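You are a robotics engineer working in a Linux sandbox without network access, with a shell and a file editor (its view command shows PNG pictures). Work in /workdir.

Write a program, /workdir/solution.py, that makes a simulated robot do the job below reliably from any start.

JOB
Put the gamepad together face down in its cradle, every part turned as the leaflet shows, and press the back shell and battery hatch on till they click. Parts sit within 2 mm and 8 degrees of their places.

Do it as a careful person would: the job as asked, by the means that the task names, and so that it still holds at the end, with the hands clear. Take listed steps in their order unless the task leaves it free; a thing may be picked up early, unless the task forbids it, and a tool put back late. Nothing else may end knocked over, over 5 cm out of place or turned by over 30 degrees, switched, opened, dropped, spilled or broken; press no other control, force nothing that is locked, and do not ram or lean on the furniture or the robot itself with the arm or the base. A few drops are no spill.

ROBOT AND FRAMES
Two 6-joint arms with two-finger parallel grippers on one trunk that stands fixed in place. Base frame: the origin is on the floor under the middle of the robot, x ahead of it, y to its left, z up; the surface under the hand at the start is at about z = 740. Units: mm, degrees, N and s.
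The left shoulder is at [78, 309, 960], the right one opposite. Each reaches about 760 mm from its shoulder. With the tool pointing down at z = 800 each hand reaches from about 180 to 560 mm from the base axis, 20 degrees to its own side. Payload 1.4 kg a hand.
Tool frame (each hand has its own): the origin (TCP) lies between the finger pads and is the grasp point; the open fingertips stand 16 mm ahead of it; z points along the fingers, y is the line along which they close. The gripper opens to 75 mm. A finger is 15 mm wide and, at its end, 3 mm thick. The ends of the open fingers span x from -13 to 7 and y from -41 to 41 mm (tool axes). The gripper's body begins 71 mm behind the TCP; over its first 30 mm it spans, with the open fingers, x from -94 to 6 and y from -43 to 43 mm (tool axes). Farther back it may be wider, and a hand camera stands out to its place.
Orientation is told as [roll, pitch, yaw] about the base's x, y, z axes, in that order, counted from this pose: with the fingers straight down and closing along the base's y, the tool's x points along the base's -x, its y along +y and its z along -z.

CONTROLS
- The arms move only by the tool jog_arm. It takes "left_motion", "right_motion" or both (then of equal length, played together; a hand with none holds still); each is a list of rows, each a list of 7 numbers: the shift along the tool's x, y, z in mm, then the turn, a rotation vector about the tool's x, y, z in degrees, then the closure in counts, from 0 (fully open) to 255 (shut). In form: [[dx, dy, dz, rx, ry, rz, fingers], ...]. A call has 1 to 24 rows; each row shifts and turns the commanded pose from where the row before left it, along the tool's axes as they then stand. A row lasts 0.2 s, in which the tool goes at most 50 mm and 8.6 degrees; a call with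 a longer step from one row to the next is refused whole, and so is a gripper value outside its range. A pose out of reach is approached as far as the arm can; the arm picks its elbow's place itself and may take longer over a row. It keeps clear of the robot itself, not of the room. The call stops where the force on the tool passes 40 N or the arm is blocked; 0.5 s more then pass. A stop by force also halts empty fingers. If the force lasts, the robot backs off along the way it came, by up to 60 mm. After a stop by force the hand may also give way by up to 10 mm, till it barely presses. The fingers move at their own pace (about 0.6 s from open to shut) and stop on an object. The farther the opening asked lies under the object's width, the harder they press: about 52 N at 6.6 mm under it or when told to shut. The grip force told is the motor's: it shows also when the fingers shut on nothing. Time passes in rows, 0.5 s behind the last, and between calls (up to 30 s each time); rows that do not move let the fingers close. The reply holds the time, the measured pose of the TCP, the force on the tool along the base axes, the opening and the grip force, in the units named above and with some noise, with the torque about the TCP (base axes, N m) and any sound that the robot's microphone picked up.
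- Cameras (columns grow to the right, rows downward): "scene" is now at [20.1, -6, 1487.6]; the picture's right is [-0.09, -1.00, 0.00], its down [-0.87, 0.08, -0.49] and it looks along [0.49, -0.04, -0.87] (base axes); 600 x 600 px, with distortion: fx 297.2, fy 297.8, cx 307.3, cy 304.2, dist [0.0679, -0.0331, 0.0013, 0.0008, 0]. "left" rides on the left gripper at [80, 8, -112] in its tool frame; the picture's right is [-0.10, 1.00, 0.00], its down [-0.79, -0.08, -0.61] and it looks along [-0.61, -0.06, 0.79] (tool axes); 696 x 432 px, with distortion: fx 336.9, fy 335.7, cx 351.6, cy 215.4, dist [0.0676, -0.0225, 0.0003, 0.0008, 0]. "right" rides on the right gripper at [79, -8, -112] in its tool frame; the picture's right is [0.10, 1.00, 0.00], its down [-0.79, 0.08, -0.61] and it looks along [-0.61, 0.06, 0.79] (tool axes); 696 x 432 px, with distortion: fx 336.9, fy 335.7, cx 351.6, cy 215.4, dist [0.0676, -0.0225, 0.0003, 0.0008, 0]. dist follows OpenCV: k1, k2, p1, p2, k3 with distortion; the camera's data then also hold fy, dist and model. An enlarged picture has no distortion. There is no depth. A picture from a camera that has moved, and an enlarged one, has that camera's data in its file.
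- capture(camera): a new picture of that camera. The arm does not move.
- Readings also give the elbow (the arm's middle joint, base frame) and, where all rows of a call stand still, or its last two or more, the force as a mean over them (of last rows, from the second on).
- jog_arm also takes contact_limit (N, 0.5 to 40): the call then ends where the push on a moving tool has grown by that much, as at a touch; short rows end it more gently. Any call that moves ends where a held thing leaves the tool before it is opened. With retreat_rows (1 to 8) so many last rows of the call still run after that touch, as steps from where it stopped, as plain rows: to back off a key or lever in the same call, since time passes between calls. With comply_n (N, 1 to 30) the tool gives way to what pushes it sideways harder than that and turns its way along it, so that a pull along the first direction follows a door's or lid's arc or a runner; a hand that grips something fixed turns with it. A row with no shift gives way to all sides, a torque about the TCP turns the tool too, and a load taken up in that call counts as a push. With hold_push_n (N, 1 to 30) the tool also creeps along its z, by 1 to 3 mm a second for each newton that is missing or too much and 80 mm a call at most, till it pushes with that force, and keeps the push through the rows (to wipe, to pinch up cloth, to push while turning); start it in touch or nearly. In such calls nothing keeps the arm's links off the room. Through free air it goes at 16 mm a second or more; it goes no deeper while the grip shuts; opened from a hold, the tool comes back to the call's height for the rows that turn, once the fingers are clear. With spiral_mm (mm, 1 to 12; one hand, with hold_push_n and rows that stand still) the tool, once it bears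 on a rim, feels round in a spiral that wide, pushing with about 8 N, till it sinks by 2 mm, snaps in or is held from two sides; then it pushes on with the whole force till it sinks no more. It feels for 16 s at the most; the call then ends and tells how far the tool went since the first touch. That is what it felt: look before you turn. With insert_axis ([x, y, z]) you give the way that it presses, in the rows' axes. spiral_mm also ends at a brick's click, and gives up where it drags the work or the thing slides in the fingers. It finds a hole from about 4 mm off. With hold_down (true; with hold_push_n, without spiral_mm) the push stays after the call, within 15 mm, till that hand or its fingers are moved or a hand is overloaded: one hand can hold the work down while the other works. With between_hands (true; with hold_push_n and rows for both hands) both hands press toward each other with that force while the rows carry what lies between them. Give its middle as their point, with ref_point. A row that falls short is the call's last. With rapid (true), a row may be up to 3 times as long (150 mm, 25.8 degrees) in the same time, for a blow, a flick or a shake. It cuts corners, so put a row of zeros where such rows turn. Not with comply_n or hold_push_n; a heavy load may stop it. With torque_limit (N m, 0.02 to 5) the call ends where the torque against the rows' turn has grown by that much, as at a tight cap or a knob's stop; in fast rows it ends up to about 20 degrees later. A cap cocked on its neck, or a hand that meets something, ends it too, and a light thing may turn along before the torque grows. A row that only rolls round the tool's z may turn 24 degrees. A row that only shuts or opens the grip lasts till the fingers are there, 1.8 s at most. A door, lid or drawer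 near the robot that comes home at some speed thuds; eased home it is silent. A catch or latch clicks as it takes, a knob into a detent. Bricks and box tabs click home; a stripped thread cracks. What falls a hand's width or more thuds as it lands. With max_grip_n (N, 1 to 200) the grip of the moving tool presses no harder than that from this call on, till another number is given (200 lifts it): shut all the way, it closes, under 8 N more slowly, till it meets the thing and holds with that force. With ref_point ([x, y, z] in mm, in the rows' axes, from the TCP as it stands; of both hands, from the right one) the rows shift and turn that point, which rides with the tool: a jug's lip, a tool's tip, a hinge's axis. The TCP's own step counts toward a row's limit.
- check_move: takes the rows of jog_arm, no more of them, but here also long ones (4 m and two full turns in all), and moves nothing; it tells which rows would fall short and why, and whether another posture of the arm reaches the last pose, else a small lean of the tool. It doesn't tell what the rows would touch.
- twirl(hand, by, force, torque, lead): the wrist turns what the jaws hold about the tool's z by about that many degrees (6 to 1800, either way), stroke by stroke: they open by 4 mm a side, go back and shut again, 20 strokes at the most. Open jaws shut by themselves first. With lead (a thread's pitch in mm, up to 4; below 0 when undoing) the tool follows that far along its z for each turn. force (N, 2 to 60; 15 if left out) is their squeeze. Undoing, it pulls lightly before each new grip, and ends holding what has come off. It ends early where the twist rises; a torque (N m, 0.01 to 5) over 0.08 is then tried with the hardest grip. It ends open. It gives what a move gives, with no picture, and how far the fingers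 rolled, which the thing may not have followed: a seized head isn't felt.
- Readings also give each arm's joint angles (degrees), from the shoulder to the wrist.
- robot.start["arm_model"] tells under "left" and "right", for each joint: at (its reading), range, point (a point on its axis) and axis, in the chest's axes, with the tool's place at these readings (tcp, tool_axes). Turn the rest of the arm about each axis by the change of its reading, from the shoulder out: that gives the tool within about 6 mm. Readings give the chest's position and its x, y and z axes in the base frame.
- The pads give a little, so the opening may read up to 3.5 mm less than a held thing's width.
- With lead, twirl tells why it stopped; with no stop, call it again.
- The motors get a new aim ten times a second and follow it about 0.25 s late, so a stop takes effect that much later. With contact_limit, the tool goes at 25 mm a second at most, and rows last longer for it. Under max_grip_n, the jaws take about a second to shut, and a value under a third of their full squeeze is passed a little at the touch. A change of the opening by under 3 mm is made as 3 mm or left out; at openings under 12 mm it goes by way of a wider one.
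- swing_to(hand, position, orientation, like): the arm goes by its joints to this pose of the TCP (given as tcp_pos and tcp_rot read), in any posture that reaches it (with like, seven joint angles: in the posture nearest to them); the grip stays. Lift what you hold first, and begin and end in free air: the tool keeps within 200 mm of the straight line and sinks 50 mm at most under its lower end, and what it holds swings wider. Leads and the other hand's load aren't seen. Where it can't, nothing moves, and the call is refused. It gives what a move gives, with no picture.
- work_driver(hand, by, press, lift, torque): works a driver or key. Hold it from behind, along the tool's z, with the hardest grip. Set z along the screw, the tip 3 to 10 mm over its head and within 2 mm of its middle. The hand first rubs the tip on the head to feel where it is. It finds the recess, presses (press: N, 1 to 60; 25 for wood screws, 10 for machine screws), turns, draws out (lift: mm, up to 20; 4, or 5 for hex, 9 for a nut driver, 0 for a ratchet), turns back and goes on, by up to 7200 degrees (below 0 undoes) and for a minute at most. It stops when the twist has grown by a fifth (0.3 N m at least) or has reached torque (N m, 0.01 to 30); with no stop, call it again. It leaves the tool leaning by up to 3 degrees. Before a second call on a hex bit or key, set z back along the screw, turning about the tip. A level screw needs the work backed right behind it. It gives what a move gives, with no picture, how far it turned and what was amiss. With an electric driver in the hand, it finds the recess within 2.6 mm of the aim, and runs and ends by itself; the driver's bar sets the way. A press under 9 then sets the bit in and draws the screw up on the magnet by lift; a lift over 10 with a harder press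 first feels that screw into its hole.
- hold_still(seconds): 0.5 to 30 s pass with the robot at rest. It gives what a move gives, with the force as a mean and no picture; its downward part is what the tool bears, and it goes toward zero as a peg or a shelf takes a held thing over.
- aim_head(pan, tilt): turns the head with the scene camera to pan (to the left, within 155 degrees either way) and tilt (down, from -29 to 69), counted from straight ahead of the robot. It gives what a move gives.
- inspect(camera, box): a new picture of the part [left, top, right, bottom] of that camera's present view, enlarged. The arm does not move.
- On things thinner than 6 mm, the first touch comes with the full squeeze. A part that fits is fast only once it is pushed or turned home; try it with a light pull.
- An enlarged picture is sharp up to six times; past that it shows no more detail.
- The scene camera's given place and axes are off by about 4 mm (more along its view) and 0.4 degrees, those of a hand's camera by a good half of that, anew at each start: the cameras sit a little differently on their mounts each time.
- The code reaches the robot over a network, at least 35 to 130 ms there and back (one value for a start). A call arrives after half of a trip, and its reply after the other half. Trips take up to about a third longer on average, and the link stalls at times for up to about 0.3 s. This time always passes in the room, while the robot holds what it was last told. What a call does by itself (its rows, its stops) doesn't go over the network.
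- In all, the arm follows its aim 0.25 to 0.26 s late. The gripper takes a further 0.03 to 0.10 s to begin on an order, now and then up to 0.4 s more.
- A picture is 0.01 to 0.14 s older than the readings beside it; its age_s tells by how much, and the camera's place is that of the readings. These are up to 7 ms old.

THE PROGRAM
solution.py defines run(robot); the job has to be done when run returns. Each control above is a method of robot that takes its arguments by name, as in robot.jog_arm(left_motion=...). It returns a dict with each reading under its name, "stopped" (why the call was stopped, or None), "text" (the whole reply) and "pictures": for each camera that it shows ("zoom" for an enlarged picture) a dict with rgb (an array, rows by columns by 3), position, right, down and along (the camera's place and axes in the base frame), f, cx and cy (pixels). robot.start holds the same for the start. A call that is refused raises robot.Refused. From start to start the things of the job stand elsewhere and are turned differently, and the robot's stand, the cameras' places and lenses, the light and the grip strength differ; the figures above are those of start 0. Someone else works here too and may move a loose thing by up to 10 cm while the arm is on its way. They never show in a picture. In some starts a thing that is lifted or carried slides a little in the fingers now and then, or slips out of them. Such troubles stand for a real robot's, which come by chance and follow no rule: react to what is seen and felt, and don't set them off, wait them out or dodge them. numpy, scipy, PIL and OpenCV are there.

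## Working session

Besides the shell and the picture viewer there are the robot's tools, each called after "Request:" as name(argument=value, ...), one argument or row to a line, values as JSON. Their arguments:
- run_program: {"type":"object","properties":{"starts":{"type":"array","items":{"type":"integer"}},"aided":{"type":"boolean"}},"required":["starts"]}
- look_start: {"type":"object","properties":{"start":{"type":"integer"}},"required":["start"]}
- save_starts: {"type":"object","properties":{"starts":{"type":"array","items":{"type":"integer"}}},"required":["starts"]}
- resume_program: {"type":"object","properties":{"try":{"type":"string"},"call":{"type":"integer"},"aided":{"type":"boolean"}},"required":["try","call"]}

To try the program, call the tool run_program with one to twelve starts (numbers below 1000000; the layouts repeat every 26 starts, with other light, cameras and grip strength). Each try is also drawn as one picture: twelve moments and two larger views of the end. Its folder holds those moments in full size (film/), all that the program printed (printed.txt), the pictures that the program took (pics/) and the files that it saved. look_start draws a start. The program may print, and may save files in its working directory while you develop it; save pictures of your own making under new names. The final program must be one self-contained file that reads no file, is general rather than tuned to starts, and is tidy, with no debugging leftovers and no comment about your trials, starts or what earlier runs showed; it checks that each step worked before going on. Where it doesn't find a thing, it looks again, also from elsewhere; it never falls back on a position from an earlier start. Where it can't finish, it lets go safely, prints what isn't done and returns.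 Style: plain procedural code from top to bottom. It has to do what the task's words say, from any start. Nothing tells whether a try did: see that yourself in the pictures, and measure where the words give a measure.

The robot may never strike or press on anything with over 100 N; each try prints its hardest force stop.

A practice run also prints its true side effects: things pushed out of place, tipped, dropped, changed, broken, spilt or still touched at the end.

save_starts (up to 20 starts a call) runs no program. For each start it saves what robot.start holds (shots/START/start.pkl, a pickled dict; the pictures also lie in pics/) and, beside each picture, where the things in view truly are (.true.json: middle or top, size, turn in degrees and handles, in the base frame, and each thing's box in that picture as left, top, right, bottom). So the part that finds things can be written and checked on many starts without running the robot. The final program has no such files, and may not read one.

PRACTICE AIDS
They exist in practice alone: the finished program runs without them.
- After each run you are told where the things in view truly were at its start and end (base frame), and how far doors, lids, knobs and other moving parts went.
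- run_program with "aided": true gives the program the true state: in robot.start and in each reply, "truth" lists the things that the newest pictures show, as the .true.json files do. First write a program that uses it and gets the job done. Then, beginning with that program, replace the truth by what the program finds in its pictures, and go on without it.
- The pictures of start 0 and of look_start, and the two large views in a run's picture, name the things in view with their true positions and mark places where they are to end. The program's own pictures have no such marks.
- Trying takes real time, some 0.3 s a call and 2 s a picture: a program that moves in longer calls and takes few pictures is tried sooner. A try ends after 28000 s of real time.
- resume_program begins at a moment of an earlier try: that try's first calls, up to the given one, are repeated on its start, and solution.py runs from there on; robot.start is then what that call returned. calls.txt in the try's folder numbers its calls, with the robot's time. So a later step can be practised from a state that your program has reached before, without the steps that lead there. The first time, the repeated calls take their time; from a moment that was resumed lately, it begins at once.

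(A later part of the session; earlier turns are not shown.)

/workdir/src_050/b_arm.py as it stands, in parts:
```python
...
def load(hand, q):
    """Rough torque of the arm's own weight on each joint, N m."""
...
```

View /workdir/pics/m.png

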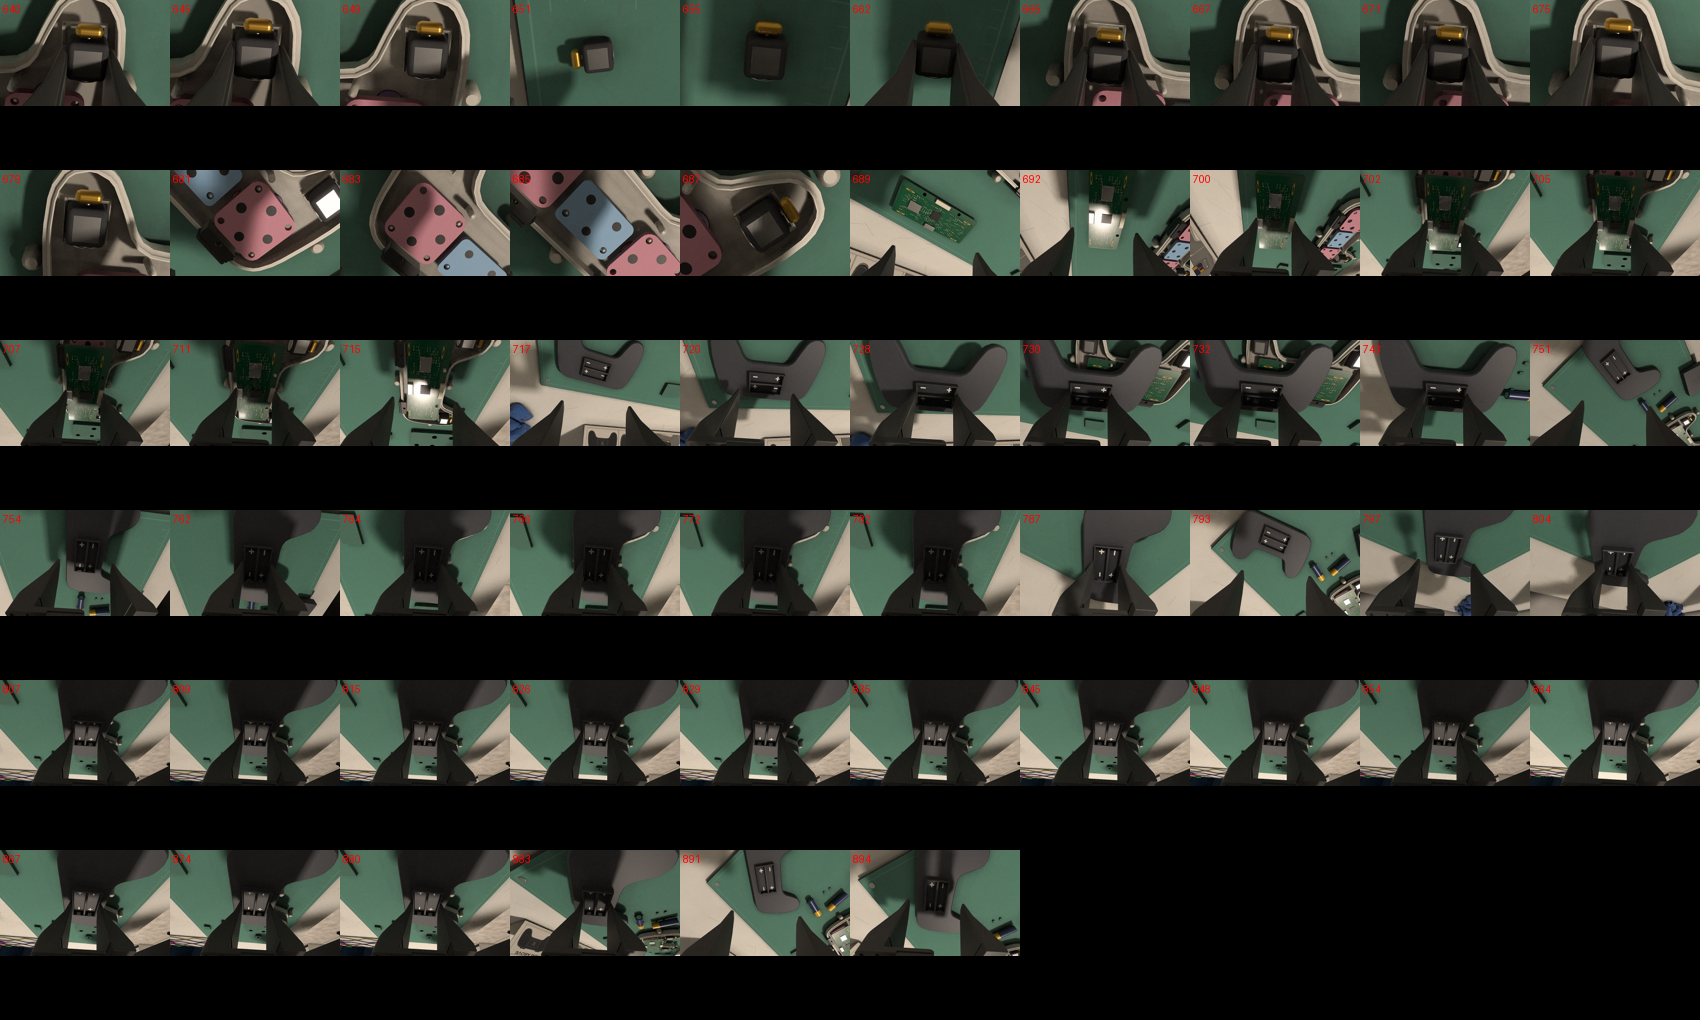

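```bash
cd /workdir && python3 - <<'E'
from PIL import Image, ImageDraw
import json
ids=[715,728,730,732,743,751,764,768,773]
W=Image.new('RGB',(3*640,3*400))
for i,k in enumerate(ids):
    import glob
    f=glob.glob(f'runs/051_start79/pics/{k}_*.png')
    if not f: print('no',k); continue
    im=Image.open(f[0]).convert('RGB'); im.thumbnail((640,400))
    ImageDraw.Draw(im).text((5,5),str(k),fill='red'); W.paste(im,((i%3)*640,(i//3)*400))
    d=json.load(open(f[0][:-3]+'json')); print(k,d['position'],d['along'],d['f'])
W.save('pics/m.png')
E
ls runs/051_start79/pics | grep '^7[0-9][0-9]_.*png' | tr '\n' ' '; sed -n '690,775p' runs/051_start79/calls.txt | tr '\n' ';'
```

```text
715 [372.9, -111.6, 918.5] [-0.0338, 0.7398, -0.672] 497.7
728 [401.5, -259.0, 912.8] [0.635, 0.0338, -0.7718] 429.9
730 [294.1, -60.6, 920.5] [0.6732, 0.0001, -0.7394] 430.5
732 [292.8, -58.0, 919.2] [0.6752, -0.0019, -0.7376] 430.5
743 [300.9, -301.1, 898.2] [0.65, 0.0581, -0.7576] 429.9
751 [357.3, -335.4, 1047.8] [0.3417, 0.4322, -0.8345] 529.8
764 [371.1, -80.3, 931.3] [-0.037, 0.5588, -0.8285] 429.9
no 768
no 773
700_zoom.png 702_zoom.png 705_zoom.png 707_zoom.png 711_zoom.png 715_zoom.png 717_zoom.png 720_zoom.png 728_zoom.png 730_zoom.png 732_zoom.png 743_zoom.png 751_zoom.png 754_zoom.png 762_zoom.png 764_zoom.png 766_zoom.png 772_zoom.png 782_zoom.png 787_zoom.png 793_zoom.png 797_zoom.png 690 1313.4 s jog_arm;691 1314.9 s jog_arm;692 1316.3 s jog_arm;693 1318.4 s jog_arm;694 1319.2 s jog_arm;695 1322.6 s jog_arm;696 1322.7 s inspect;697 1327.5 s jog_arm;698 1328.3 s jog_arm;699 1328.4 s inspect;700 1331.7 s jog_arm;701 1333.8 s jog_arm;702 1335.8 s jog_arm;703 1337.6 s jog_arm;704 1339.3 s jog_arm;705 1340.9 s jog_arm;706 1342.9 s jog_arm;707 1343.0 s inspect;708 1347.4 s jog_arm;709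 1347.5 s inspect;710 1350.5 s jog_arm;711 1350.6 s inspect;712 1353.2 s jog_arm;713 1354.6 s jog_arm;714 1356.1 s jog_arm;715 1357.5 s jog_arm;716 1358.9 s jog_arm;717 1359.1 s inspect;718 1361.5 s jog_arm;719 1363.0 s jog_arm;720 1364.4 s jog_arm;721 1365.8 s jog_arm;722 1367.3 s jog_arm;723 1369.5 s jog_arm;724 1371.5 s jog_arm;725 1373.6 s jog_arm;726 1375.4 s jog_arm;727 1375.5 s inspect;728 1378.6 s jog_arm;729 1385.2 s jog_arm;730 1388.7 s jog_arm;731 1388.8 s inspect;732 1391.2 s jog_arm;733 1392.7 s jog_arm;734 1394.7 s jog_arm;735 1395.8 s jog_arm;736 1401.2 s jog_arm;737 1401.4 s inspect;738 1408.3 s jog_arm;739 1409.2 s jog_arm;740 1410.0 s jog_arm;741 1410.2 s inspect;742 1413.3 s jog_arm;743 1415.4 s jog_arm;744 1417.5 s jog_arm;745 1419.3 s jog_arm;746 1420.7 s jog_arm;747 1422.8 s jog_arm;748 1422.9 s inspect;749 1429.0 s jog_arm;750 1432.4 s jog_arm;751 1432.5 s inspect;752 1435.5 s jog_arm;753 1435.7 s inspect;754 1438.0 s jog_arm;755 1439.4 s jog_arm;756 1440.9 s jog_arm;757 1442.3 s jog_arm;758 1443.7 s jog_arm;759 1443.8 s inspect;760 1446.3 s jog_arm;761 1447.7 s jog_arm;762 1449.1 s jog_arm;763 1450.6 s jog_arm;764 1452.0 s jog_arm;765 1454.2 s jog_arm;766 1456.3 s jog_arm;767 1458.1 s jog_arm;768 1460.0 s jog_arm;769 1460.1 s inspect;770 1462.7 s jog_arm;771 1464.5 s jog_arm;772 1464.6 s inspect;773 1467.0 s jog_arm;774 1468.4 s jog_arm;775 1469.9 s jog_arm;
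```

View /workdir/pics/m.png

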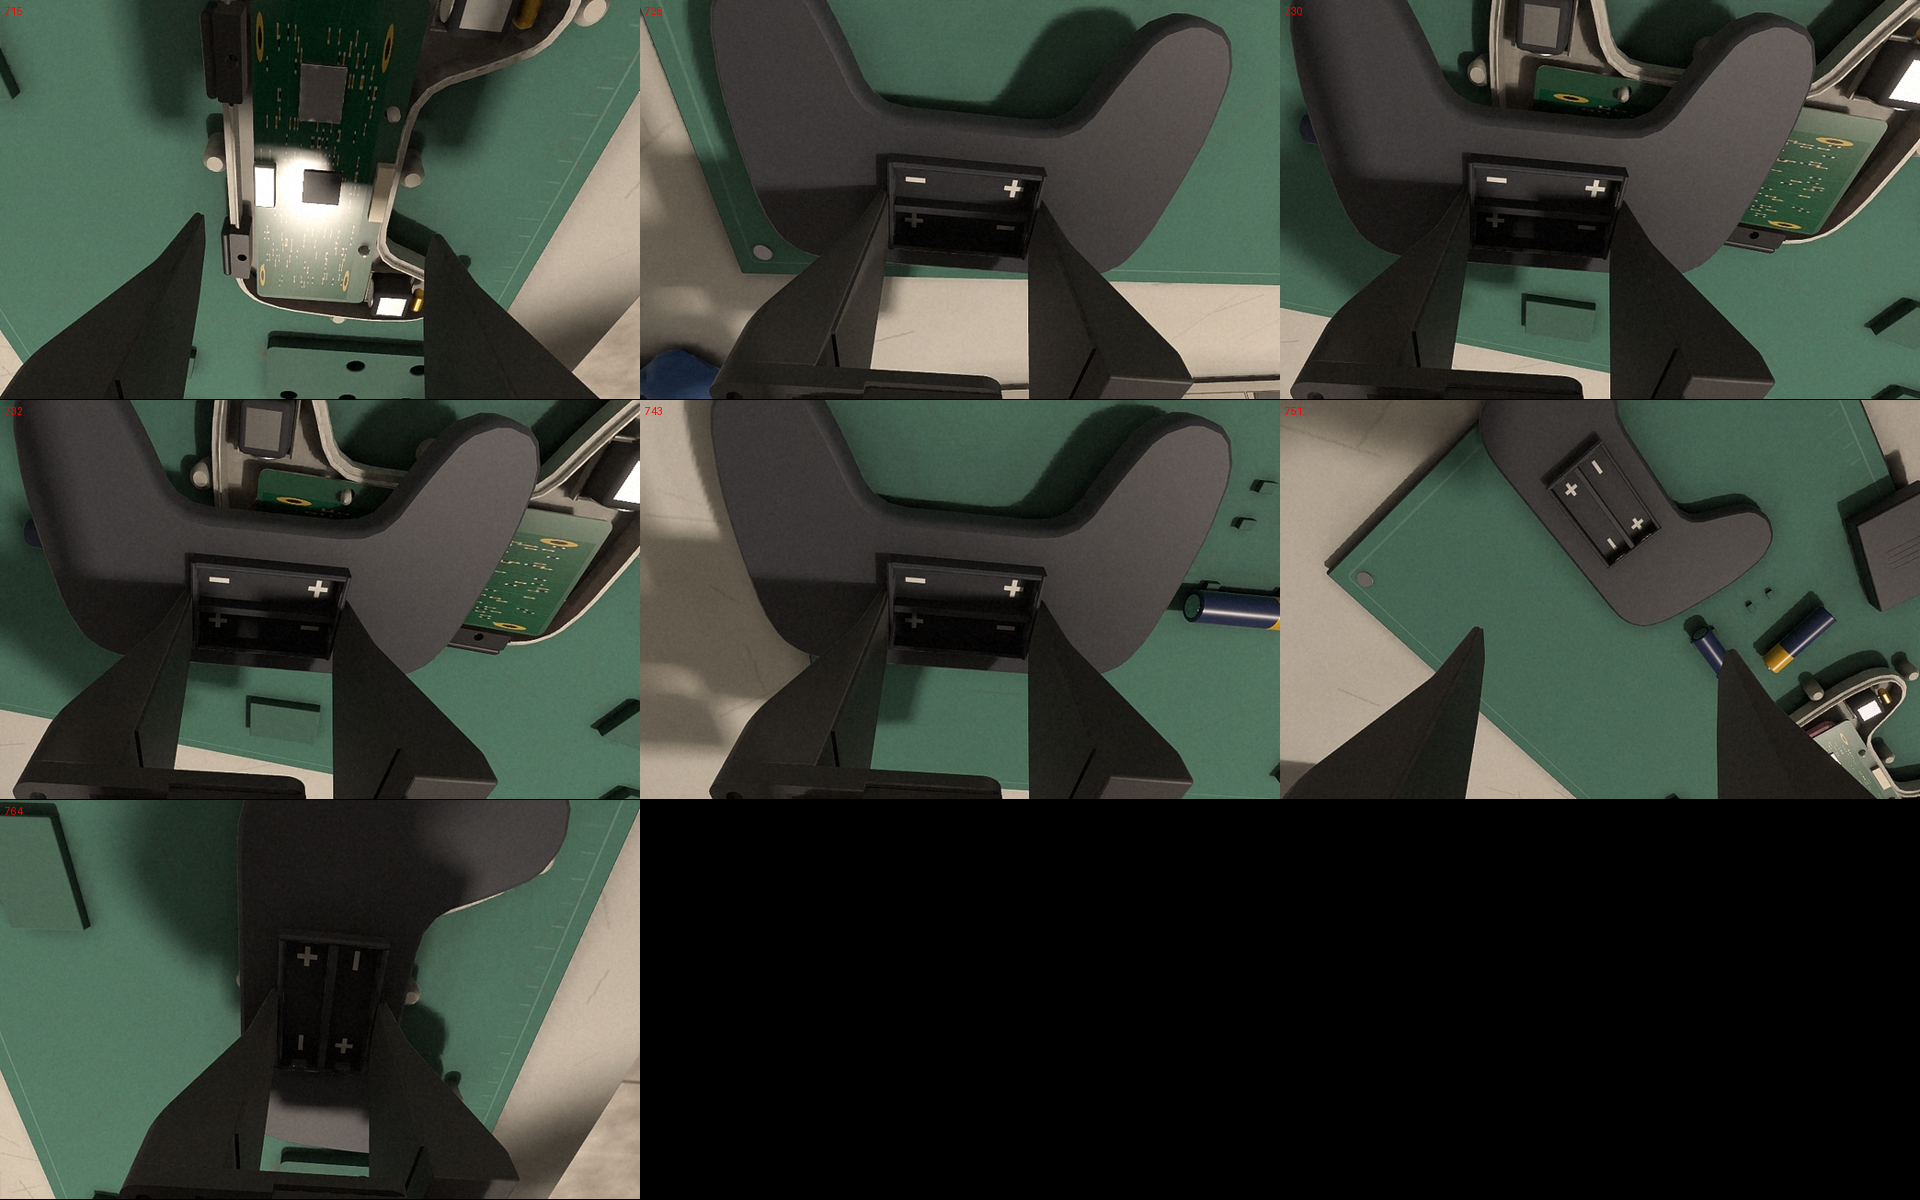

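```bash
cd /workdir && cat src/b_arm.py src/k_move.py
```

```text
# ---------------------------------------------------------------- arms

SIDE = {'left': 1, 'right': -1}
DOWN = np.diag([-1., 1, -1])
LOWEST = np.array([-148, -88, 16, -88, 2, -118.])
HIGHEST = np.array([148, 118, 175, 88, 178, 118.])
UPPER_ARM, FOREARM, WRIST_DROP, WRIST_TO_TCP = 264, (245, 0, 60), (0, 0, -74), (-44, 0, -166.3)
ARMS, SOUNDS = {}, []


class Failure(Exception):
    """A step that did not work."""


def chain(hand, q):
    """Tool pose at joint angles q, with a point on each joint's axis and that axis."""
    base = spin(2, q[0])
    first = np.array([60, 300. * SIDE[hand], 960])
    shoulder = first + base @ [20, 0, 0]
    elbow = shoulder + base @ spin(1, q[1]) @ [0, 0, UPPER_ARM]
    fourth = elbow + base @ spin(1, q[1] + q[2] - 90) @ FOREARM
    link = base @ spin(1, q[1] + q[2] + q[3] - 180)
    wrist = fourth + link @ WRIST_DROP
    R = link @ spin(0, 90 - q[4]) @ spin(2, -q[5])
    points = np.array([first, shoulder, elbow, fourth, wrist, wrist])
    axes = np.array([[0, 0, 1], base[:, 1], base[:, 1], base[:, 1], -link[:, 0], -R[:, 2]])
    return frame(R @ DOWN, wrist + R @ WRIST_TO_TCP), points, axes


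def forward(hand, q):
    return chain(hand, q)[0]


def inverse(hand, T):
    """Joint angles for a tool pose (or an array of them); NaN where the arm is too short."""
    R = T[..., :3, :3] @ DOWN
    wrist = T[..., :3, 3] - R @ WRIST_TO_TCP - [60, 300 * SIDE[hand], 960]
    pan = np.degrees(np.arctan2(wrist[..., 1], wrist[..., 0]))
    R = spin(2, -pan) @ R
    lean = np.degrees(np.arctan2(R[..., 0, 2], R[..., 2, 2]))
    R = spin(1, -lean) @ R
    roll = np.degrees(np.arctan2(-R[..., 1, 2], R[..., 2, 2]))
    twist = np.degrees(np.arctan2(R[..., 0, 1], R[..., 0, 0]))
    drop = spin(1, lean) @ WRIST_DROP
    out, up = norm(wrist[..., :2]) - 20 - drop[..., 0], wrist[..., 2] - drop[..., 2]
    fore = norm(FOREARM)
    cosine = (out ** 2 + up ** 2 - UPPER_ARM ** 2 - fore ** 2) / (2 * UPPER_ARM * fore)
    bend = np.arccos(np.where(abs(cosine) < 1, cosine, np.nan))
    shoulder = np.degrees(np.arctan2(out, up) - np.arctan2(fore * np.sin(bend), UPPER_ARM + fore * np.cos(bend)))
    elbow = np.degrees(bend + np.arctan2(FOREARM[2], FOREARM[0]))
    return np.stack([pan, shoulder, elbow, lean + 180 - shoulder - elbow, 90 - roll, twist], -1)


def leeway(q, least_bend=28):
    """Degrees left to the nearest joint limit; negative out of reach. A nearly straight arm is unsteady."""
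    return np.nan_to_num(np.minimum(np.minimum(q - LOWEST, HIGHEST - q).min(-1), q[..., 2] - least_bend), nan=-99)


def jacobian(hand, q, point):
    """Shift of a point that rides on the tool, and turn of the tool, per degree of each joint."""
    _, points, axes = chain(hand, q)
    return np.vstack([np.radians(np.cross(axes, point - points)).T, axes.T])


def load(hand, q):
    """Rough torque of the arm's own weight on each joint, N m."""
    T, points, axes = chain(hand, q)
    centres = np.vstack([points[0], (points[1:4] + points[2:5]) / 2, points[4], carry(T, [-40, 0, -100])])
    masses = np.triu(np.tile([0, 1.47, 0.98, 0.47, 0.4, 0.7], (6, 1)))
    moment = masses @ centres - masses.sum(1)[:, None] * points
    return (axes * np.cross(moment, [0, 0, -9.81e-3])).sum(1)


def tool(point, yaw, pitch):
    """Tool pose with the fingers down, turned by yaw and leaning forward by pitch."""
    return frame(spin(2, yaw) @ spin(1, -pitch) @ DOWN, point)


def told_pose(position, angles):
    return frame(Rotation.from_euler('xyz', angles, degrees=True).as_matrix() @ DOWN, position)


def read_pose(reply, hand):
    return told_pose(reply[hand + '_tcp_pos'], reply[hand + '_tcp_rot'])


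def told_camera(picture):
    u, _, vt = np.linalg.svd(np.c_[picture['right'], picture['down'], picture['along']])
    return frame(u @ vt, picture['position'])


# The motors' readings differ from the true pose. The correction holds each joint's offset and its give
# under load, and a shift and turn of the arm's base and of the tool.
OFFSET, GIVE, BASE, TIP = (slice(k, k + 6) for k in (0, 6, 12, 18))
USUAL_CORRECTION = np.r_[0, 0, 0, 0, 0, 0, 0, 0.038, 0.058, 0.455, 0.95, 0.77,
                         0, 0, -1.7, 0, -1.07, 0, -1.2, 0, -0.5, 0, -0.1, 0]
CORRECTION_SPREAD = np.r_[0.8, 0.6, 0.5, 2.8, 2.8, 2.8, 0.001, 0.007, 0.02, 0.08, 0.1, 0.1,
                          11, 6, 1.5, 0.25, 0.35, 0.01, 0.5, 0.9, 0.4, 0.15, 0.15, 0.01]
BACKLASH = np.array([0.2, 0, 0, 0, 0.08, 0.08])
SHOULDER = np.eye(6)[1]


def start_arms(robot):
    for hand in SIDE:
        T = read_pose(robot.start, hand)
        ARMS[hand] = dict(aim=T, q=inverse(hand, T), motors=inverse(hand, T), trim=np.tile(-0.4 * SHOULDER, (2, 1)),
                          astray=False, closure=0, opening=robot.start[hand + '_grip_width'], held=None,
                          reply=robot.start, correction=USUAL_CORRECTION,
                          mount=inv(T) @ told_camera(robot.start['pictures'][hand]))


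def track(hand, T):
    """Take over a reading of the motors. The joints trail them by their backlash."""
    arm, motors = ARMS[hand], inverse(hand, T)
    if not np.isnan(motors).any():
        arm.update(motors=motors, q=np.clip(arm['q'], motors - BACKLASH, motors + BACKLASH))


def end_transforms(hand, correction):
    """The correction's transforms at the arm's base and at the tool."""
    foot = at(60, 300 * SIDE[hand], 960)
    return shifted(foot, correction[BASE]) @ inv(foot), shifted(at(), correction[TIP])


def corrected(hand, q, correction):
    """The tool's true pose at these readings of the joints."""
    base, tip = end_transforms(hand, correction)
    return base @ forward(hand, q + correction[OFFSET] + correction[GIVE] * load(hand, q)) @ tip


def tool_pose(hand):
    return corrected(hand, ARMS[hand]['q'], ARMS[hand]['correction'])


def joints_for(hand, T):
    """Joint angles that bring the tool truly to T (or to an array of poses), but for the load."""
    correction = ARMS[hand]['correction']
    base, tip = end_transforms(hand, correction)
    return inverse(hand, inv(base) @ T @ inv(tip)) - correction[OFFSET]


def exact_joints(hand, T):
    """Joint angles that bring the tool truly to T, with the give under load."""
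    q = joints_for(hand, T)
    if leeway(q, 0) < 0:
        raise Failure('a pose is out of reach')
    give = ARMS[hand]['correction'][GIVE]
    return q - give * load(hand, q - give * load(hand, q))


def take_reply(hand, reply):
    """Note where a move has ended. Tells whether it ran as told; if not, the commanded poses of both
    hands are in doubt."""
    track(hand, read_pose(reply, hand))
    ARMS[hand].update(reply=reply, opening=reply[hand + '_grip_width'])
    SOUNDS.extend(text for text in reply['text'].splitlines() if text.startswith('heard'))
    if reply['stopped'] or 'out of reach' in reply['text']:
        for side, arm in ARMS.items():
            arm.update(aim=read_pose(reply, side), astray=True)
        return False
    return True


def command(robot, hand, aims, **options):
    """Send joint commands as rows, rounded as the robot rounds them. Tells whether all of them ran."""
    arm = ARMS[hand]
    for first in range(0, len(aims), 24):
        rows = []
        for q in aims[first:first + 24]:
            step = inv(arm['aim']) @ forward(hand, np.clip(q, LOWEST, HIGHEST))
            shift, turn = step[:3, 3].round(1), rotvec(step[:3, :3]).round(2)
            arm['aim'] = arm['aim'] @ frame(rotation(turn), shift)
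            rows.append([*shift.tolist(), *turn.tolist(), arm['closure']])
        try:
            reply = robot.jog_arm(**{hand + '_motion': rows}, **options)
        except robot.Refused:
            arm.update(aim=read_pose(arm['reply'], hand), astray=True)
            return False
        if not take_reply(hand, reply):
            return False
    return True


def steer(robot, hand, q):
    """Go to joint angles close by with an absolute command, which makes the commanded pose known again.
    Tells whether the robot did so."""
    arm, T = ARMS[hand], forward(hand, q + ARMS[hand]['trim'].mean(0))
    position, angles = T[:3, 3].round(1), Rotation.from_matrix(T[:3, :3] @ DOWN).as_euler('xyz', degrees=True).round(2)
    try:
        reply = robot.swing_to(hand=hand, position=position.tolist(), orientation=angles.tolist(),
                               like=list(arm['reply'][hand + '_joint angles']))
    except robot.Refused:
        return False
    arm.update(aim=told_pose(position, angles), astray=False)
    return take_reply(hand, reply)


def in_rows(hand, aims):
    """Fill in commands so that no step is longer than a row may be."""
    rows = []
    for last, q in zip(aims, aims[1:]):
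        change = offset(forward(hand, q), forward(hand, last))
        count = int(max(norm(change[:3]) / 47, norm(change[3:]) / 8.1)) + 1
        rows += list(np.linspace(last, q, count + 1)[1:])
    return rows


def lead(hand, q, way):
    """How far each joint's command must be ahead of it to move it that way (+1 or -1)."""
    friction = np.array([0.3, 0.42, 0.6, 0.4, 0.62, 0.5]) + [0, 0.09, 0, 0.15, 0, 0] * abs(load(hand, q))
    return way * (friction + BACKLASH) + np.where(way > 0, *ARMS[hand]['trim'])


def follow(robot, hand, path, learn=False):
    """Go through a list of joint angles and end gently. A joint that moves is led by its friction; one
    that does not is commanded to the middle of its friction, so that it stays put."""
    arm = ARMS[hand]
    if arm['astray']:
        steer(robot, hand, arm['motors'])
    reached = turned = arm['q']
    aims, aim, way = [inverse(hand, arm['aim'])], arm['motors'] + arm['trim'].mean(0), np.zeros(6)
    for q in path:
        step = q - reached
        moved = (abs(step) > 0.05) | (way * step > 0)
        turned = np.where(moved & (way * step < 0), reached, turned)
        way, reached = np.where(moved, np.sign(step), way), np.where(moved, q, reached)
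        ahead = np.maximum(way * (q + lead(hand, q, way)), way * aims[-1] + 0.7 * abs(step))
        aim = np.where(moved, way * ahead, aim)
        aims.append(aim)
    aims[-1:] = [aims[-2] + (aim - aims[-2]) * share for share in (0.5, 0.85, 1, 1)]
    arm['q'] = turned
    if not command(robot, hand, in_rows(hand, aims)):
        raise Failure('the arm was stopped')
    if learn:
        miss = np.clip(path[-1] - arm['q'], -0.5, 0.5) * (way * (arm['q'] - turned) > 0.6)
        arm['trim'] += 0.15 * miss * [way > 0, way < 0]


def straight(hand, goals, pace):
    """Joint angles that take the tool in straight lines through poses, `pace` mm a row."""
    path, T = [], tool_pose(hand)
    for goal in goals:
        change = offset(goal, T)
        count = int(max(norm(change[:3]) / pace, norm(change[3:]) / 5)) + 1
        path += [exact_joints(hand, shifted(T, change * k / count)) for k in range(1, count + 1)]
        T = goal
    return path


def glide(robot, hand, goals, pace, learn=False):
    follow(robot, hand, straight(hand, goals, pace), learn)


def fine_step(hand, goal, local, weights):
    """The joint steps that take a point on the tool to its place at a goal close by. They use the
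    shoulder and as few other joints as will do, since each joint that starts to slip adds scatter."""
    arm, T = ARMS[hand], tool_pose(hand)
    point, correction = carry(T, local), arm['correction']
    base, _ = end_transforms(hand, correction)
    J = jacobian(hand, arm['q'] + correction[OFFSET], carry(inv(base), point)) * weights[:, None]
    wish = np.r_[carry(goal, local) - point, offset(goal, T)[3:]] * weights
    scatter = 0.03 + (J ** 2).sum(0) * np.array([0.15, 0, 0.11, 0.08, 0.08, 0.1]) ** 2
    options = []
    for used in itertools.product((0, 1), (1,), *[(0, 1)] * 4):
        K = J * used
        steps = np.linalg.solve(K.T @ K + 0.01 * np.eye(6), K.T @ wish)
        options.append((((wish - K @ steps) ** 2).sum() + scatter @ used + 0.01 * steps @ steps, steps))
    note('  step', wish / weights, left=np.sqrt(options[0][0]), steps=min(options, key=lambda option: option[0])[1])
    return min(options, key=lambda option: option[0])[1]


def line_up(robot, hand, goal, local, weights, tries=5):
    """Nudge the arm till its shoulder alone can finish a small move. Gives the shoulder's step for that."""
    steps = fine_step(hand, goal, local, weights)
    while tries and abs(steps * (1 - SHOULDER)).max() > 0.05:
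        follow(robot, hand, [ARMS[hand]['q'] + steps * (1 - SHOULDER)])
        steps, tries = fine_step(hand, goal, local, weights), tries - 1
    return steps[1]


def dip(robot, hand, angle):
    """Move by the shoulder alone, which keeps the tool on an exact arc."""
    follow(robot, hand, list(ARMS[hand]['q'] + np.linspace(0, angle * SHOULDER, int(abs(angle) / 0.25) + 2)[1:]))


def arc_step(hand, T, height):
    """The shoulder's step that lifts the tool by a height from a pose."""
    return -np.degrees(height / norm(T[:2, 3] - [80, 300 * SIDE[hand]])) * SHOULDER


def on_arc(hand, T, height):
    """The pose that is so much higher than T on the shoulder's arc."""
    return corrected(hand, exact_joints(hand, T) + arc_step(hand, T, height), ARMS[hand]['correction'])


def way_up(hand, height):
    """Joint angles that lift the tool straight up as far as the arm reaches, and from there by the shoulder."""
    T = tool_pose(hand)
    reach = max(h for h in np.linspace(0, height, 7) if h == 0 or leeway(joints_for(hand, raised(T, h)), 25) > 0)
    path = straight(hand, [raised(T, min(reach, height / 6)), raised(T, reach)], 12) if reach else [ARMS[hand]['q']]
    return path + [path[-1] + arc_step(hand, T, h) for h in np.arange(6, height - reach + 5, 6)]


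def rise(robot, hand, height):
    follow(robot, hand, way_up(hand, height))


def set_fingers(robot, hand, opening, rows=1, **options):
    ARMS[hand]['closure'] = int(np.clip(round(255 * (1 - opening / 75)), 0, 255))
    command(robot, hand, [inverse(hand, ARMS[hand]['aim'])] * rows, **options)


# ---------------------------------------------------------------- moving about

def clearance(hand, tools, heights):
    """How far the hand, with what it holds, would have to rise to be over the map."""
    arm, points = ARMS[hand], [BODY_POINTS, TIP_POINTS[::9]]
    if arm['held']:
        points.append(np.insert(carry(arm['held']['in_hand'], arm['held']['kind']['skin'][::3]), 3, 0, axis=1))
    return lift_needed(heights, tools, np.vstack(points), arm['opening'])


def overhead(hand, T, heights):
    """Joint angles from a pose straight up till it is over the map, as far as the arm reaches."""
    lift = max(clearance(hand, T, heights)[0], 0)
    steps = [h for h in (6, *range(16, 200, 16)) if h < lift + 8] if lift else []
    poses = itertools.takewhile(lambda P: leeway(joints_for(hand, P)) > 1, (raised(T, h) for h in steps))
    return [exact_joints(hand, P) for P in poses]


def travel(robot, hand, goal, target=None):
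    """Rise clear of everything, cross over and come straight down to a pose."""
    arm, heights = ARMS[hand], widened(obstacle_map(target), 20) + 10
    up = [arm['q']] + overhead(hand, tool_pose(hand), heights)
    down = overhead(hand, goal, heights)[::-1] + [exact_joints(hand, goal)]
    way = norm(offset(forward(hand, up[-1]), forward(hand, down[0]))[:3])
    across = up[-1] + (down[0] - up[-1]) * easing(max(way / 30, abs(up[-1] - down[0]).max() / 5.2))
    lifts = np.zeros(len(across))
    for _ in range(35):
        poses = [corrected(hand, q, arm['correction']) for q in across - np.outer(lifts, SHOULDER)]
        low = clearance(hand, poses, heights) > 3
        if not low.any():
            break
        lifts += low
    across[:, 1] -= np.minimum(np.maximum.accumulate(lifts), np.maximum.accumulate(lifts[::-1])[::-1])
    follow(robot, hand, up[1:] + list(across) + down, learn=True)


def park(robot, hand):
    """Take a hand up and out to its side, clear of the other hand and of the head camera's view."""
    if abs(PARKED[hand] - ARMS[hand]['q']).max() > 5:
        travel(robot, hand, corrected(hand, PARKED[hand], ARMS[hand]['correction']))


def visit(robot, hand, goal, target=None):
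    """Travel with the other hand out of the way."""
    park(robot, 'left' if hand == 'right' else 'right')
    travel(robot, hand, goal, target)


def lookout(point, range_, over, turn, target):
    """A hand, and a pose for it that gives its camera a steep view of a point."""
    heights, options = widened(obstacle_map(target), 15) + 8, []
    for hand, pitch, farther, share in itertools.product(SIDE, range(-5, 50, 5), (0, 25, 50), (1, 0.5, 0)):
        T = viewpoint(point, bearing(hand, point) + turn * share, pitch, range_ + farther, over)
        if leeway(joints_for(hand, T)) > 8:
            at_work = abs(PARKED[hand] - ARMS[hand]['q']).max() > 5
            cost = pitch + farther / 3 + abs(turn) * (1 - share) - 12 * at_work - SIDE[hand] * point[1] / 15
            options.append((-cost - 3 * max(clearance(hand, T, heights)[0], 0), (hand, T)))
    if not options:
        raise Failure('no hand gets a view of a place')
    return ranked(options)[0][1]


def hover(robot, point, range_, over, turn, target=None):
    """Bring an open hand's camera over a point. Gives that hand."""
    hand, T = lookout(point, range_, over, turn, target)
    visit(robot, hand, T, target)
    if ARMS[hand]['opening'] < 70:
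        set_fingers(robot, hand, 75)
    return hand
```

```bash
cd /workdir && python3 - <<'E'
import glob,re,json
import numpy as np
run='runs/051_start79'
num=lambda f:int(re.findall(r'/(\d+)_[a-z]+\.json',f)[-1])
fs=[f for f in sorted(glob.glob(run+'/pics/*.json'),key=num) if num(f)>0]
calls=[l.split() for l in open(run+'/calls.txt')]
ins=[c for c in calls if c[3] in('inspect','capture')]
print(len(fs),len(ins))
last=0
for f,c in zip(fs,ins):
    o=num(f)-int(c[0])
    if o!=last: print('offset',last,'->',o,'pic',num(f),'call',c[0],c[1]); last=o
from collections import Counter
print(Counter(c[3] for c in calls))
print(' ; '.join(' '.join(c) for c in calls[655:697]))
for f in fs:
    if 700<=num(f)<=810:
        d=json.load(open(f)); print(num(f),d['position'],d['along'],d['right'],d['f'],d['cx'],d['cy'])
E
cat src/j_plan.py
```

```text
390 390
offset 0 -> 1 pic 4 call 3 7.6
offset 1 -> 2 pic 9 call 7 14.4
offset 2 -> 3 pic 14 call 11 20.0
offset 3 -> 4 pic 19 call 15 28.4
offset 4 -> 5 pic 24 call 19 35.7
offset 5 -> 6 pic 29 call 23 44.4
offset 6 -> 8 pic 37 call 29 62.2
offset 8 -> 9 pic 42 call 33 68.1
offset 9 -> 10 pic 47 call 37 76.8
offset 10 -> 11 pic 52 call 41 84.0
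offset 11 -> 12 pic 57 call 45 93.3
offset 12 -> 13 pic 62 call 49 105.4
offset 13 -> 14 pic 74 call 60 129.2
offset 14 -> 15 pic 78 call 63 137.2
offset 15 -> 16 pic 86 call 70 149.6
offset 16 -> 17 pic 89 call 72 152.6
offset 17 -> 18 pic 97 call 79 161.2
offset 18 -> 19 pic 107 call 88 173.6
offset 19 -> 20 pic 111 call 91 182.8
offset 20 -> 21 pic 116 call 95 195.0
offset 21 -> 22 pic 128 call 106 216.0
offset 22 -> 24 pic 144 call 120 248.2
offset 24 -> 25 pic 154 call 129 269.8
offset 25 -> 26 pic 158 call 132 278.5
offset 26 -> 27 pic 167 call 140 298.0
offset 27 -> 28 pic 177 call 149 319.7
offset 28 -> 29 pic 184 call 155 328.8
offset 29 -> 30 pic 195 call 165 350.1
offset 30 -> 31 pic 208 call 177 365.8
offset 31 -> 32 pic 223 call 191 393.4
offset 32 -> 33 pic 237 call 204 412.4
offset 33 -> 34 pic 247 call 213 429.0
offset 34 -> 35 pic 261 call 226 454.9
offset 35 -> 36 pic 277 call 241 475.0
offset 36 -> 37 pic 293 call 256 508.3
offset 37 -> 38 pic 305 call 267 528.5
offset 38 -> 39 pic 325 call 286 566.1
offset 39 -> 40 pic 344 call 304 591.4
offset 40 -> 41 pic 359 call 318 621.4
offset 41 -> 42 pic 385 call 343 665.2
offset 42 -> 43 pic 404 call 361 694.3
offset 43 -> 44 pic 424 call 380 731.0
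offset 44 -> 45 pic 447 call 402 771.3
offset 45 -> 46 pic 473 call 427 814.9
offset 46 -> 47 pic 495 call 448 861.0
offset 47 -> 48 pic 524 call 476 909.1
offset 48 -> 49 pic 558 call 509 966.1
offset 49 -> 50 pic 582 call 532 1008.6
offset 50 -> 51 pic 610 call 559 1066.8
offset 51 -> 52 pic 636 call 584 1120.2
offset 52 -> 53 pic 671 call 618 1180.9
offset 53 -> 54 pic 705 call 651 1242.9
offset 54 -> 55 pic 743 call 688 1309.5
offset 55 -> 56 pic 787 call 731 1388.8
offset 56 -> 57 pic 826 call 769 1460.1
offset 57 -> 58 pic 874 call 816 1530.3
offset 58 -> 59 pic 922 call 863 1612.2
offset 59 -> 60 pic 971 call 911 1698.7
offset 60 -> 61 pic 1029 call 968 1786.3
offset 61 -> 62 pic 1093 call 1031 1896.7
offset 62 -> 63 pic 1153 call 1090 1987.2
offset 63 -> 64 pic 1217 call 1153 2092.5
offset 64 -> 65 pic 1290 call 1225 2204.7
offset 65 -> 66 pic 1366 call 1300 2331.6
offset 66 -> 67 pic 1443 call 1376 2474.1
offset 67 -> 68 pic 1511 call 1443 2575.7
offset 68 -> 69 pic 1597 call 1528 2717.1
offset 69 -> 70 pic 1677 call 1607 2860.7
offset 70 -> 71 pic 1772 call 1701 3001.8
Counter({'jog_arm': 1328, 'inspect': 390, 'swing_to': 3})
656 1251.9 s jog_arm ; 657 1252.0 s inspect ; 658 1254.2 s jog_arm ; 659 1256.2 s jog_arm ; 660 1257.2 s jog_arm ; 661 1257.4 s inspect ; 662 1263.8 s jog_arm ; 663 1263.9 s inspect ; 664 1268.8 s jog_arm ; 665 1269.6 s jog_arm ; 666 1269.7 s inspect ; 667 1272.3 s jog_arm ; 668 1274.3 s jog_arm ; 669 1276.4 s jog_arm ; 670 1278.2 s jog_arm ; 671 1279.7 s jog_arm ; 672 1281.3 s jog_arm ; 673 1283.4 s jog_arm ; 674 1283.5 s inspect ; 675 1287.4 s jog_arm ; 676 1287.5 s inspect ; 677 1292.5 s jog_arm ; 678 1292.7 s inspect ; 679 1295.3 s jog_arm ; 680 1296.7 s jog_arm ; 681 1298.4 s jog_arm ; 682 1299.2 s swing_to ; 683 1300.1 s jog_arm ; 684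 1300.9 s swing_to ; 685 1302.4 s jog_arm ; 686 1304.4 s jog_arm ; 687 1309.3 s jog_arm ; 688 1309.5 s inspect ; 689 1312.0 s jog_arm ; 690 1313.4 s jog_arm ; 691 1314.9 s jog_arm ; 692 1316.3 s jog_arm ; 693 1318.4 s jog_arm ; 694 1319.2 s jog_arm ; 695 1322.6 s jog_arm ; 696 1322.7 s inspect ; 697 1327.5 s jog_arm
700 [510.6, -148.5, 901.4] [-0.0842, 0.7229, -0.6858] [-0.9784, -0.1906, -0.0807] 438.4 346.2 262.7
702 [372.0, -112.2, 903.3] [-0.0392, 0.7472, -0.6634] [-0.988, -0.1282, -0.086] 429.9 345.7 269.7
705 [370.7, -110.9, 900.4] [-0.022, 0.7458, -0.6658] [-0.9882, -0.117, -0.0985] 431.2 345.1 270.5
707 [372.5, -110.9, 900.7] [-0.0286, 0.746, -0.6653] [-0.9864, -0.1287, -0.102] 430.0 342.7 269.7
711 [371.8, -111.7, 889.0] [-0.0377, 0.7374, -0.6744] [-0.9881, -0.1281, -0.0848] 446.1 346.1 263.5
715 [372.9, -111.6, 918.5] [-0.0338, 0.7398, -0.672] [-0.9877, -0.1275, -0.0907] 497.7 342.4 312.1
717 [380.0, -276.0, 1030.4] [0.7005, 0.1374, -0.7003] [-0.2437, 0.9684, -0.0537] 529.8 347.8 332.4
720 [402.2, -261.1, 918.4] [0.6544, 0.0405, -0.7551] [-0.0818, 0.9965, -0.0175] 429.9 348.6 269.7
728 [401.5, -259.0, 912.8] [0.635, 0.0338, -0.7718] [-0.0865, 0.9959, -0.0275] 429.9 347.4 269.7
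730 [294.1, -60.6, 920.5] [0.6732, 0.0001, -0.7394] [-0.1567, 0.9773, -0.1425] 430.5 283.6 269.8
732 [292.8, -58.0, 919.2] [0.6752, -0.0019, -0.7376] [-0.1496, 0.9789, -0.1394] 430.5 286.6 269.8
743 [300.9, -301.1, 898.2] [0.65, 0.0581, -0.7576] [-0.1425, 0.9887, -0.0463] 429.9 347.4 269.7
751 [357.3, -335.4, 1047.8] [0.3417, 0.4322, -0.8345] [-0.8209, 0.5695, -0.0412] 529.8 349.3 332.4
754 [395.8, -351.1, 933.8] [-0.0435, 0.5121, -0.8578] [-0.9864, -0.1584, -0.0445] 429.9 348.6 269.7
762 [395.4, -353.6, 931.9] [-0.0454, 0.513, -0.8572] [-0.9893, -0.1422, -0.0326] 429.9 351.6 269.7
764 [371.1, -80.3, 931.3] [-0.037, 0.5588, -0.8285] [-0.9873, -0.1491, -0.0565] 429.9 352.1 269.7
766 [374.8, -84.3, 925.2] [-0.0387, 0.5592, -0.8282] [-0.9889, -0.1405, -0.0487] 429.9 351.0 269.7
772 [375.4, -83.8, 926.0] [-0.0338, 0.5624, -0.8262] [-0.9886, -0.1401, -0.055] 429.9 350.4 269.7
782 [374.7, -83.3, 923.8] [-0.0379, 0.5619, -0.8263] [-0.9885, -0.1419, -0.0511] 429.9 350.4 269.7
787 [368.6, -237.4, 903.1] [0.3869, -0.453, -0.8032] [0.7845, 0.6195, 0.0284] 429.9 352.1 269.7
793 [387.4, -336.2, 1046.2] [0.344, 0.4299, -0.8348] [-0.8203, 0.5703, -0.0442] 527.8 348.5 331.2
797 [349.0, -197.9, 885.6] [0.5242, -0.6953, -0.4917] [0.7925, 0.6097, -0.0173] 429.9 349.8 269.7
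804 [348.9, -195.9, 882.3] [0.513, -0.7074, -0.4864] [0.8007, 0.5985, -0.0258] 429.9 349.8 269.7
807 [375.9, -128.7, 894.5] [-0.0507, 0.8521, -0.5209] [-0.9873, -0.1216, -0.1027] 429.9 349.8 269.7
809 [378.2, -130.6, 886.9] [-0.0498, 0.8558, -0.515] [-0.9876, -0.119, -0.1024] 429.9 348.6 269.7
# ---------------------------------------------------------------- choosing grasps

HOVER, REGRASP = 30, 5
STAGING_AREAS = np.array([(390, 230), (370, 0), (390, -230)])
# A part may be put down leaning, to settle by itself.
TILTS = np.array([0, 5, -5, 10, -10, 15, -15, 20, -20, 30, -30, 45, -45, 60, -60])
TILT_COSTS = 0.3 * abs(TILTS) + 0.006 * TILTS ** 2


def clearance_maps(heights):
    return heights, widened(heights, 2), widened(heights, 6)


def gap_for(width, spare):
    return np.clip(width + spare, 13, 75)


def slant(tools):
    """The angle between the vertical and the camera's sight of the fingertips."""
    return np.degrees(np.arccos(np.clip(-tools[..., 2, :3] @ SIGHT, -1, 1)))


def effort(hand, tools, openings, slack, drop, maps):
    """How unwelcome each tool pose is, and how far it must rise to clear its surroundings. It may rise by
    `slack` along the part, and by `drop` more if the part is let go that much early."""
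    size, tools = tools.shape[:-2], tools.reshape(-1, 4, 4)
    openings, slack = (np.broadcast_to(values, size).ravel() for values in (openings, slack))
    costs, lifts = np.full(len(tools), np.inf), np.zeros(len(tools))
    k = np.nonzero(tools[:, 2, 2] < -0.55)[0]
    q = joints_for(hand, tools[k])
    room = np.minimum(leeway(q), leeway(joints_for(hand, raised(tools[k], HOVER + 4))))
    k, strain = k[room > 3], 5 * np.exp(-room[room > 3] / 10) + ((70 - q[room > 3, 2]).clip(0) / 20) ** 2
    lift = lift_needed(maps[2], tools[k], BODY_POINTS, openings[k]) + 3
    k, strain, lift = (values[lift < slack[k] + drop + 2] for values in (k, strain, lift))
    lift = np.maximum(lift_needed(maps[0], tools[k], TIP_POINTS, openings[k]) + 0.6, lift.clip(0))
    crowding = np.clip(lift_needed(maps[1], tools[k], TIP_POINTS, openings[k]) + 0.6 - lift, 0, 5)
    sides = [lift_needed(maps[0], tools[k], TIP_POINTS[TIP_POINTS[:, 3] == side], openings[k] + 4) for side in (1, -1)]
    wedging = np.clip(np.minimum(*sides) - lift, 0, 4)
    lean, excess = np.degrees(np.arccos(np.clip(-tools[k, 2, 2], -1, 1))), lift - slack[k] - drop
    costs[k] = ((lean / 35) ** 2 + (slant(tools[k]) / 50) ** 2 + strain + 0.25 * crowding + wedging + 0.12 * lift +
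                0.2 * (lift - slack[k]).clip(0) + np.where(excess > 2, np.inf, 3 * excess.clip(0)))
    lifts[k] = np.minimum(lift, slack[k] + drop + 0.7)
    for T in (T for other, T in TRIED if other == hand):
        costs += 4 * (norm(tools[:, :3, 3] - T[:3, 3]) < 20) * ((tools[:, :3, :3] * T[:3, :3]).sum((1, 2)) > 2.85)
    return costs.reshape(size), lifts.reshape(size)


def grasp_effort(hand, kind, poses, spare, drop, maps):
    """`effort` for each grasp of a part at a pose, or at each of several."""
    tools = poses[..., None, :, :] @ kind['grasps']
    return effort(hand, tools, gap_for(kind['width'], spare), kind['slack'], drop, maps)


def held_effort(hand, poses, drop):
    """`effort` for the held part at each of these poses."""
    part = ARMS[hand]['held']
    tools = poses @ inv(part['in_hand'])
    return effort(hand, tools, gap_for(part['width'], 3.5), 0, drop, clearance_maps(obstacle_map()))


def poor_view(tools):
    """The effort that is added where the camera would see the fingertips at a flat angle."""
    return ((slant(tools) - 50).clip(0) / 5) ** 2


def seat_effort(hand, kind, seat, maps):
    """The effort of seating a part that is held with each grasp, turned whichever way is allowed."""
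    costs, lifts = grasp_effort(hand, kind, seat, 3.5, kind['drop'], maps)
    costs += poor_view(seat @ kind['grasps'])
    best = np.take_along_axis(kind['twins'], costs[kind['twins']].argmin(0)[None], 0)[0]
    return costs[best], lifts[best]


def staging_poses(part, heights):
    """For each way a part can lie, free places on the mat near each arm, between them and near the part."""
    kind = part['kind']
    spots = carry(STATION['cradle'], level(np.mgrid[-104:175:10, -335:340:10].reshape(2, -1).T, MAT - PLATE))
    uneven = widened(np.uint8(abs(heights - MAT) > 0.5), 3 if kind['model']['radius'] > 30 else 15)
    spots, poses = spots[height_at(uneven, spots) == 0], []
    for R in kind['lies']:
        skin = kind['skin'] @ R.T
        free = spots[height_at(uneven, spots[:, None] + skin[::1 if kind['model']['radius'] > 30 else 8]).max(1) == 0]
        if len(free):
            nearest = {norm(free[:, :2] - area).argmin() for area in [*STAGING_AREAS, part['pose'][:2, 3]]}
            poses += [frame(R, free[k] - [0, 0, skin[:, 2].min()]) for k in nearest]
    if not poses:
        raise Failure('there is no free place on the mat')
    return np.array(poses)


def stopovers(part, seat):
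    """Poses in which a part can be put down to be gripped anew, the effort from each of them to its seat,
    and for each hand and grasp the least effort by way of them."""
    kind, maps = part['kind'], clearance_maps(obstacle_map(part, False))
    poses = staging_poses(part, maps[0])
    direct = {hand: seat_effort(hand, kind, seat, maps)[0] for hand in SIDE}
    takes, puts = {}, {}
    for hand in SIDE:
        costs = grasp_effort(hand, kind, poses, 6, 0, maps)[0]
        takes[hand] = functools.reduce(np.minimum, (costs[:, twin] for twin in kind['twins']))
        leaning = [np.roll(takes[hand].reshape(len(poses), -1, 72), tilt // 5, 2) for tilt in TILTS]
        puts[hand] = (np.stack(leaning, -1) + TILT_COSTS).min(-1).reshape(len(poses), -1)
    onward = direct
    for _ in range(3):
        rests = REGRASP + np.min([(takes[hand] + kind['cost'] + onward[hand]).min(1) for hand in SIDE], 0)
        detour = {hand: (puts[hand] + rests[:, None]).min(0) for hand in SIDE}
        onward = {hand: np.minimum(direct[hand], detour[hand]) for hand in SIDE}
    return poses, rests, detour


def plan(part, seat, inertia):
    """The best way to pick a part up: the hand, the tool's pose, the part's width there, and the effort of
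    seating it then (None if it has to be gripped anew first). `inertia` favours the arms' present postures."""
    kind, options = part['kind'], []
    here, there = clearance_maps(obstacle_map(part)), clearance_maps(obstacle_map(part, False))
    tools, picks = part['pose'] @ kind['grasps'], {}
    for hand in SIDE:
        roomy, tight = (grasp_effort(hand, kind, part['pose'], spare, 0, here) for spare in (6, 3.5))
        costs, lifts = np.where(roomy[0] < tight[0] + 4, roomy, (tight[0] + 4, tight[1]))
        way = np.nan_to_num(abs(joints_for(hand, tools) - ARMS[hand]['q']).max(1))
        picks[hand] = costs + kind['cost'] + inertia * np.tanh(way / 40), lifts
        onward, higher = seat_effort(hand, kind, seat, there)
        options.append((picks[hand][0] + onward, np.maximum(lifts, np.minimum(higher, kind['slack'])), hand, True))
    if min(option[0].min() for option in options) > REGRASP + 4 + inertia:
        detour = stopovers(part, seat)[2]
        options += [(picks[hand][0] + detour[hand], picks[hand][1], hand, False) for hand in SIDE]
    costs, lifts, hand, direct = min(options, key=lambda option: option[0].min())
    k = costs.argmin()
    if np.isinf(costs[k]):
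        part['misses'] += 1
        raise Failure(f'no grasp reaches the {part["name"]}')
    note('plan', part['name'], hand, direct, cost=costs[k], pick=picks[hand][0][k], lift=lifts[k], width=kind['width'][k], q=joints_for(hand, tools[k]), lean=np.degrees(np.arcsin(tools[k][2, :2])))
    return hand, raised(tools[k], lifts[k]), kind['width'][k], costs[k] - picks[hand][0][k] if direct else None
```

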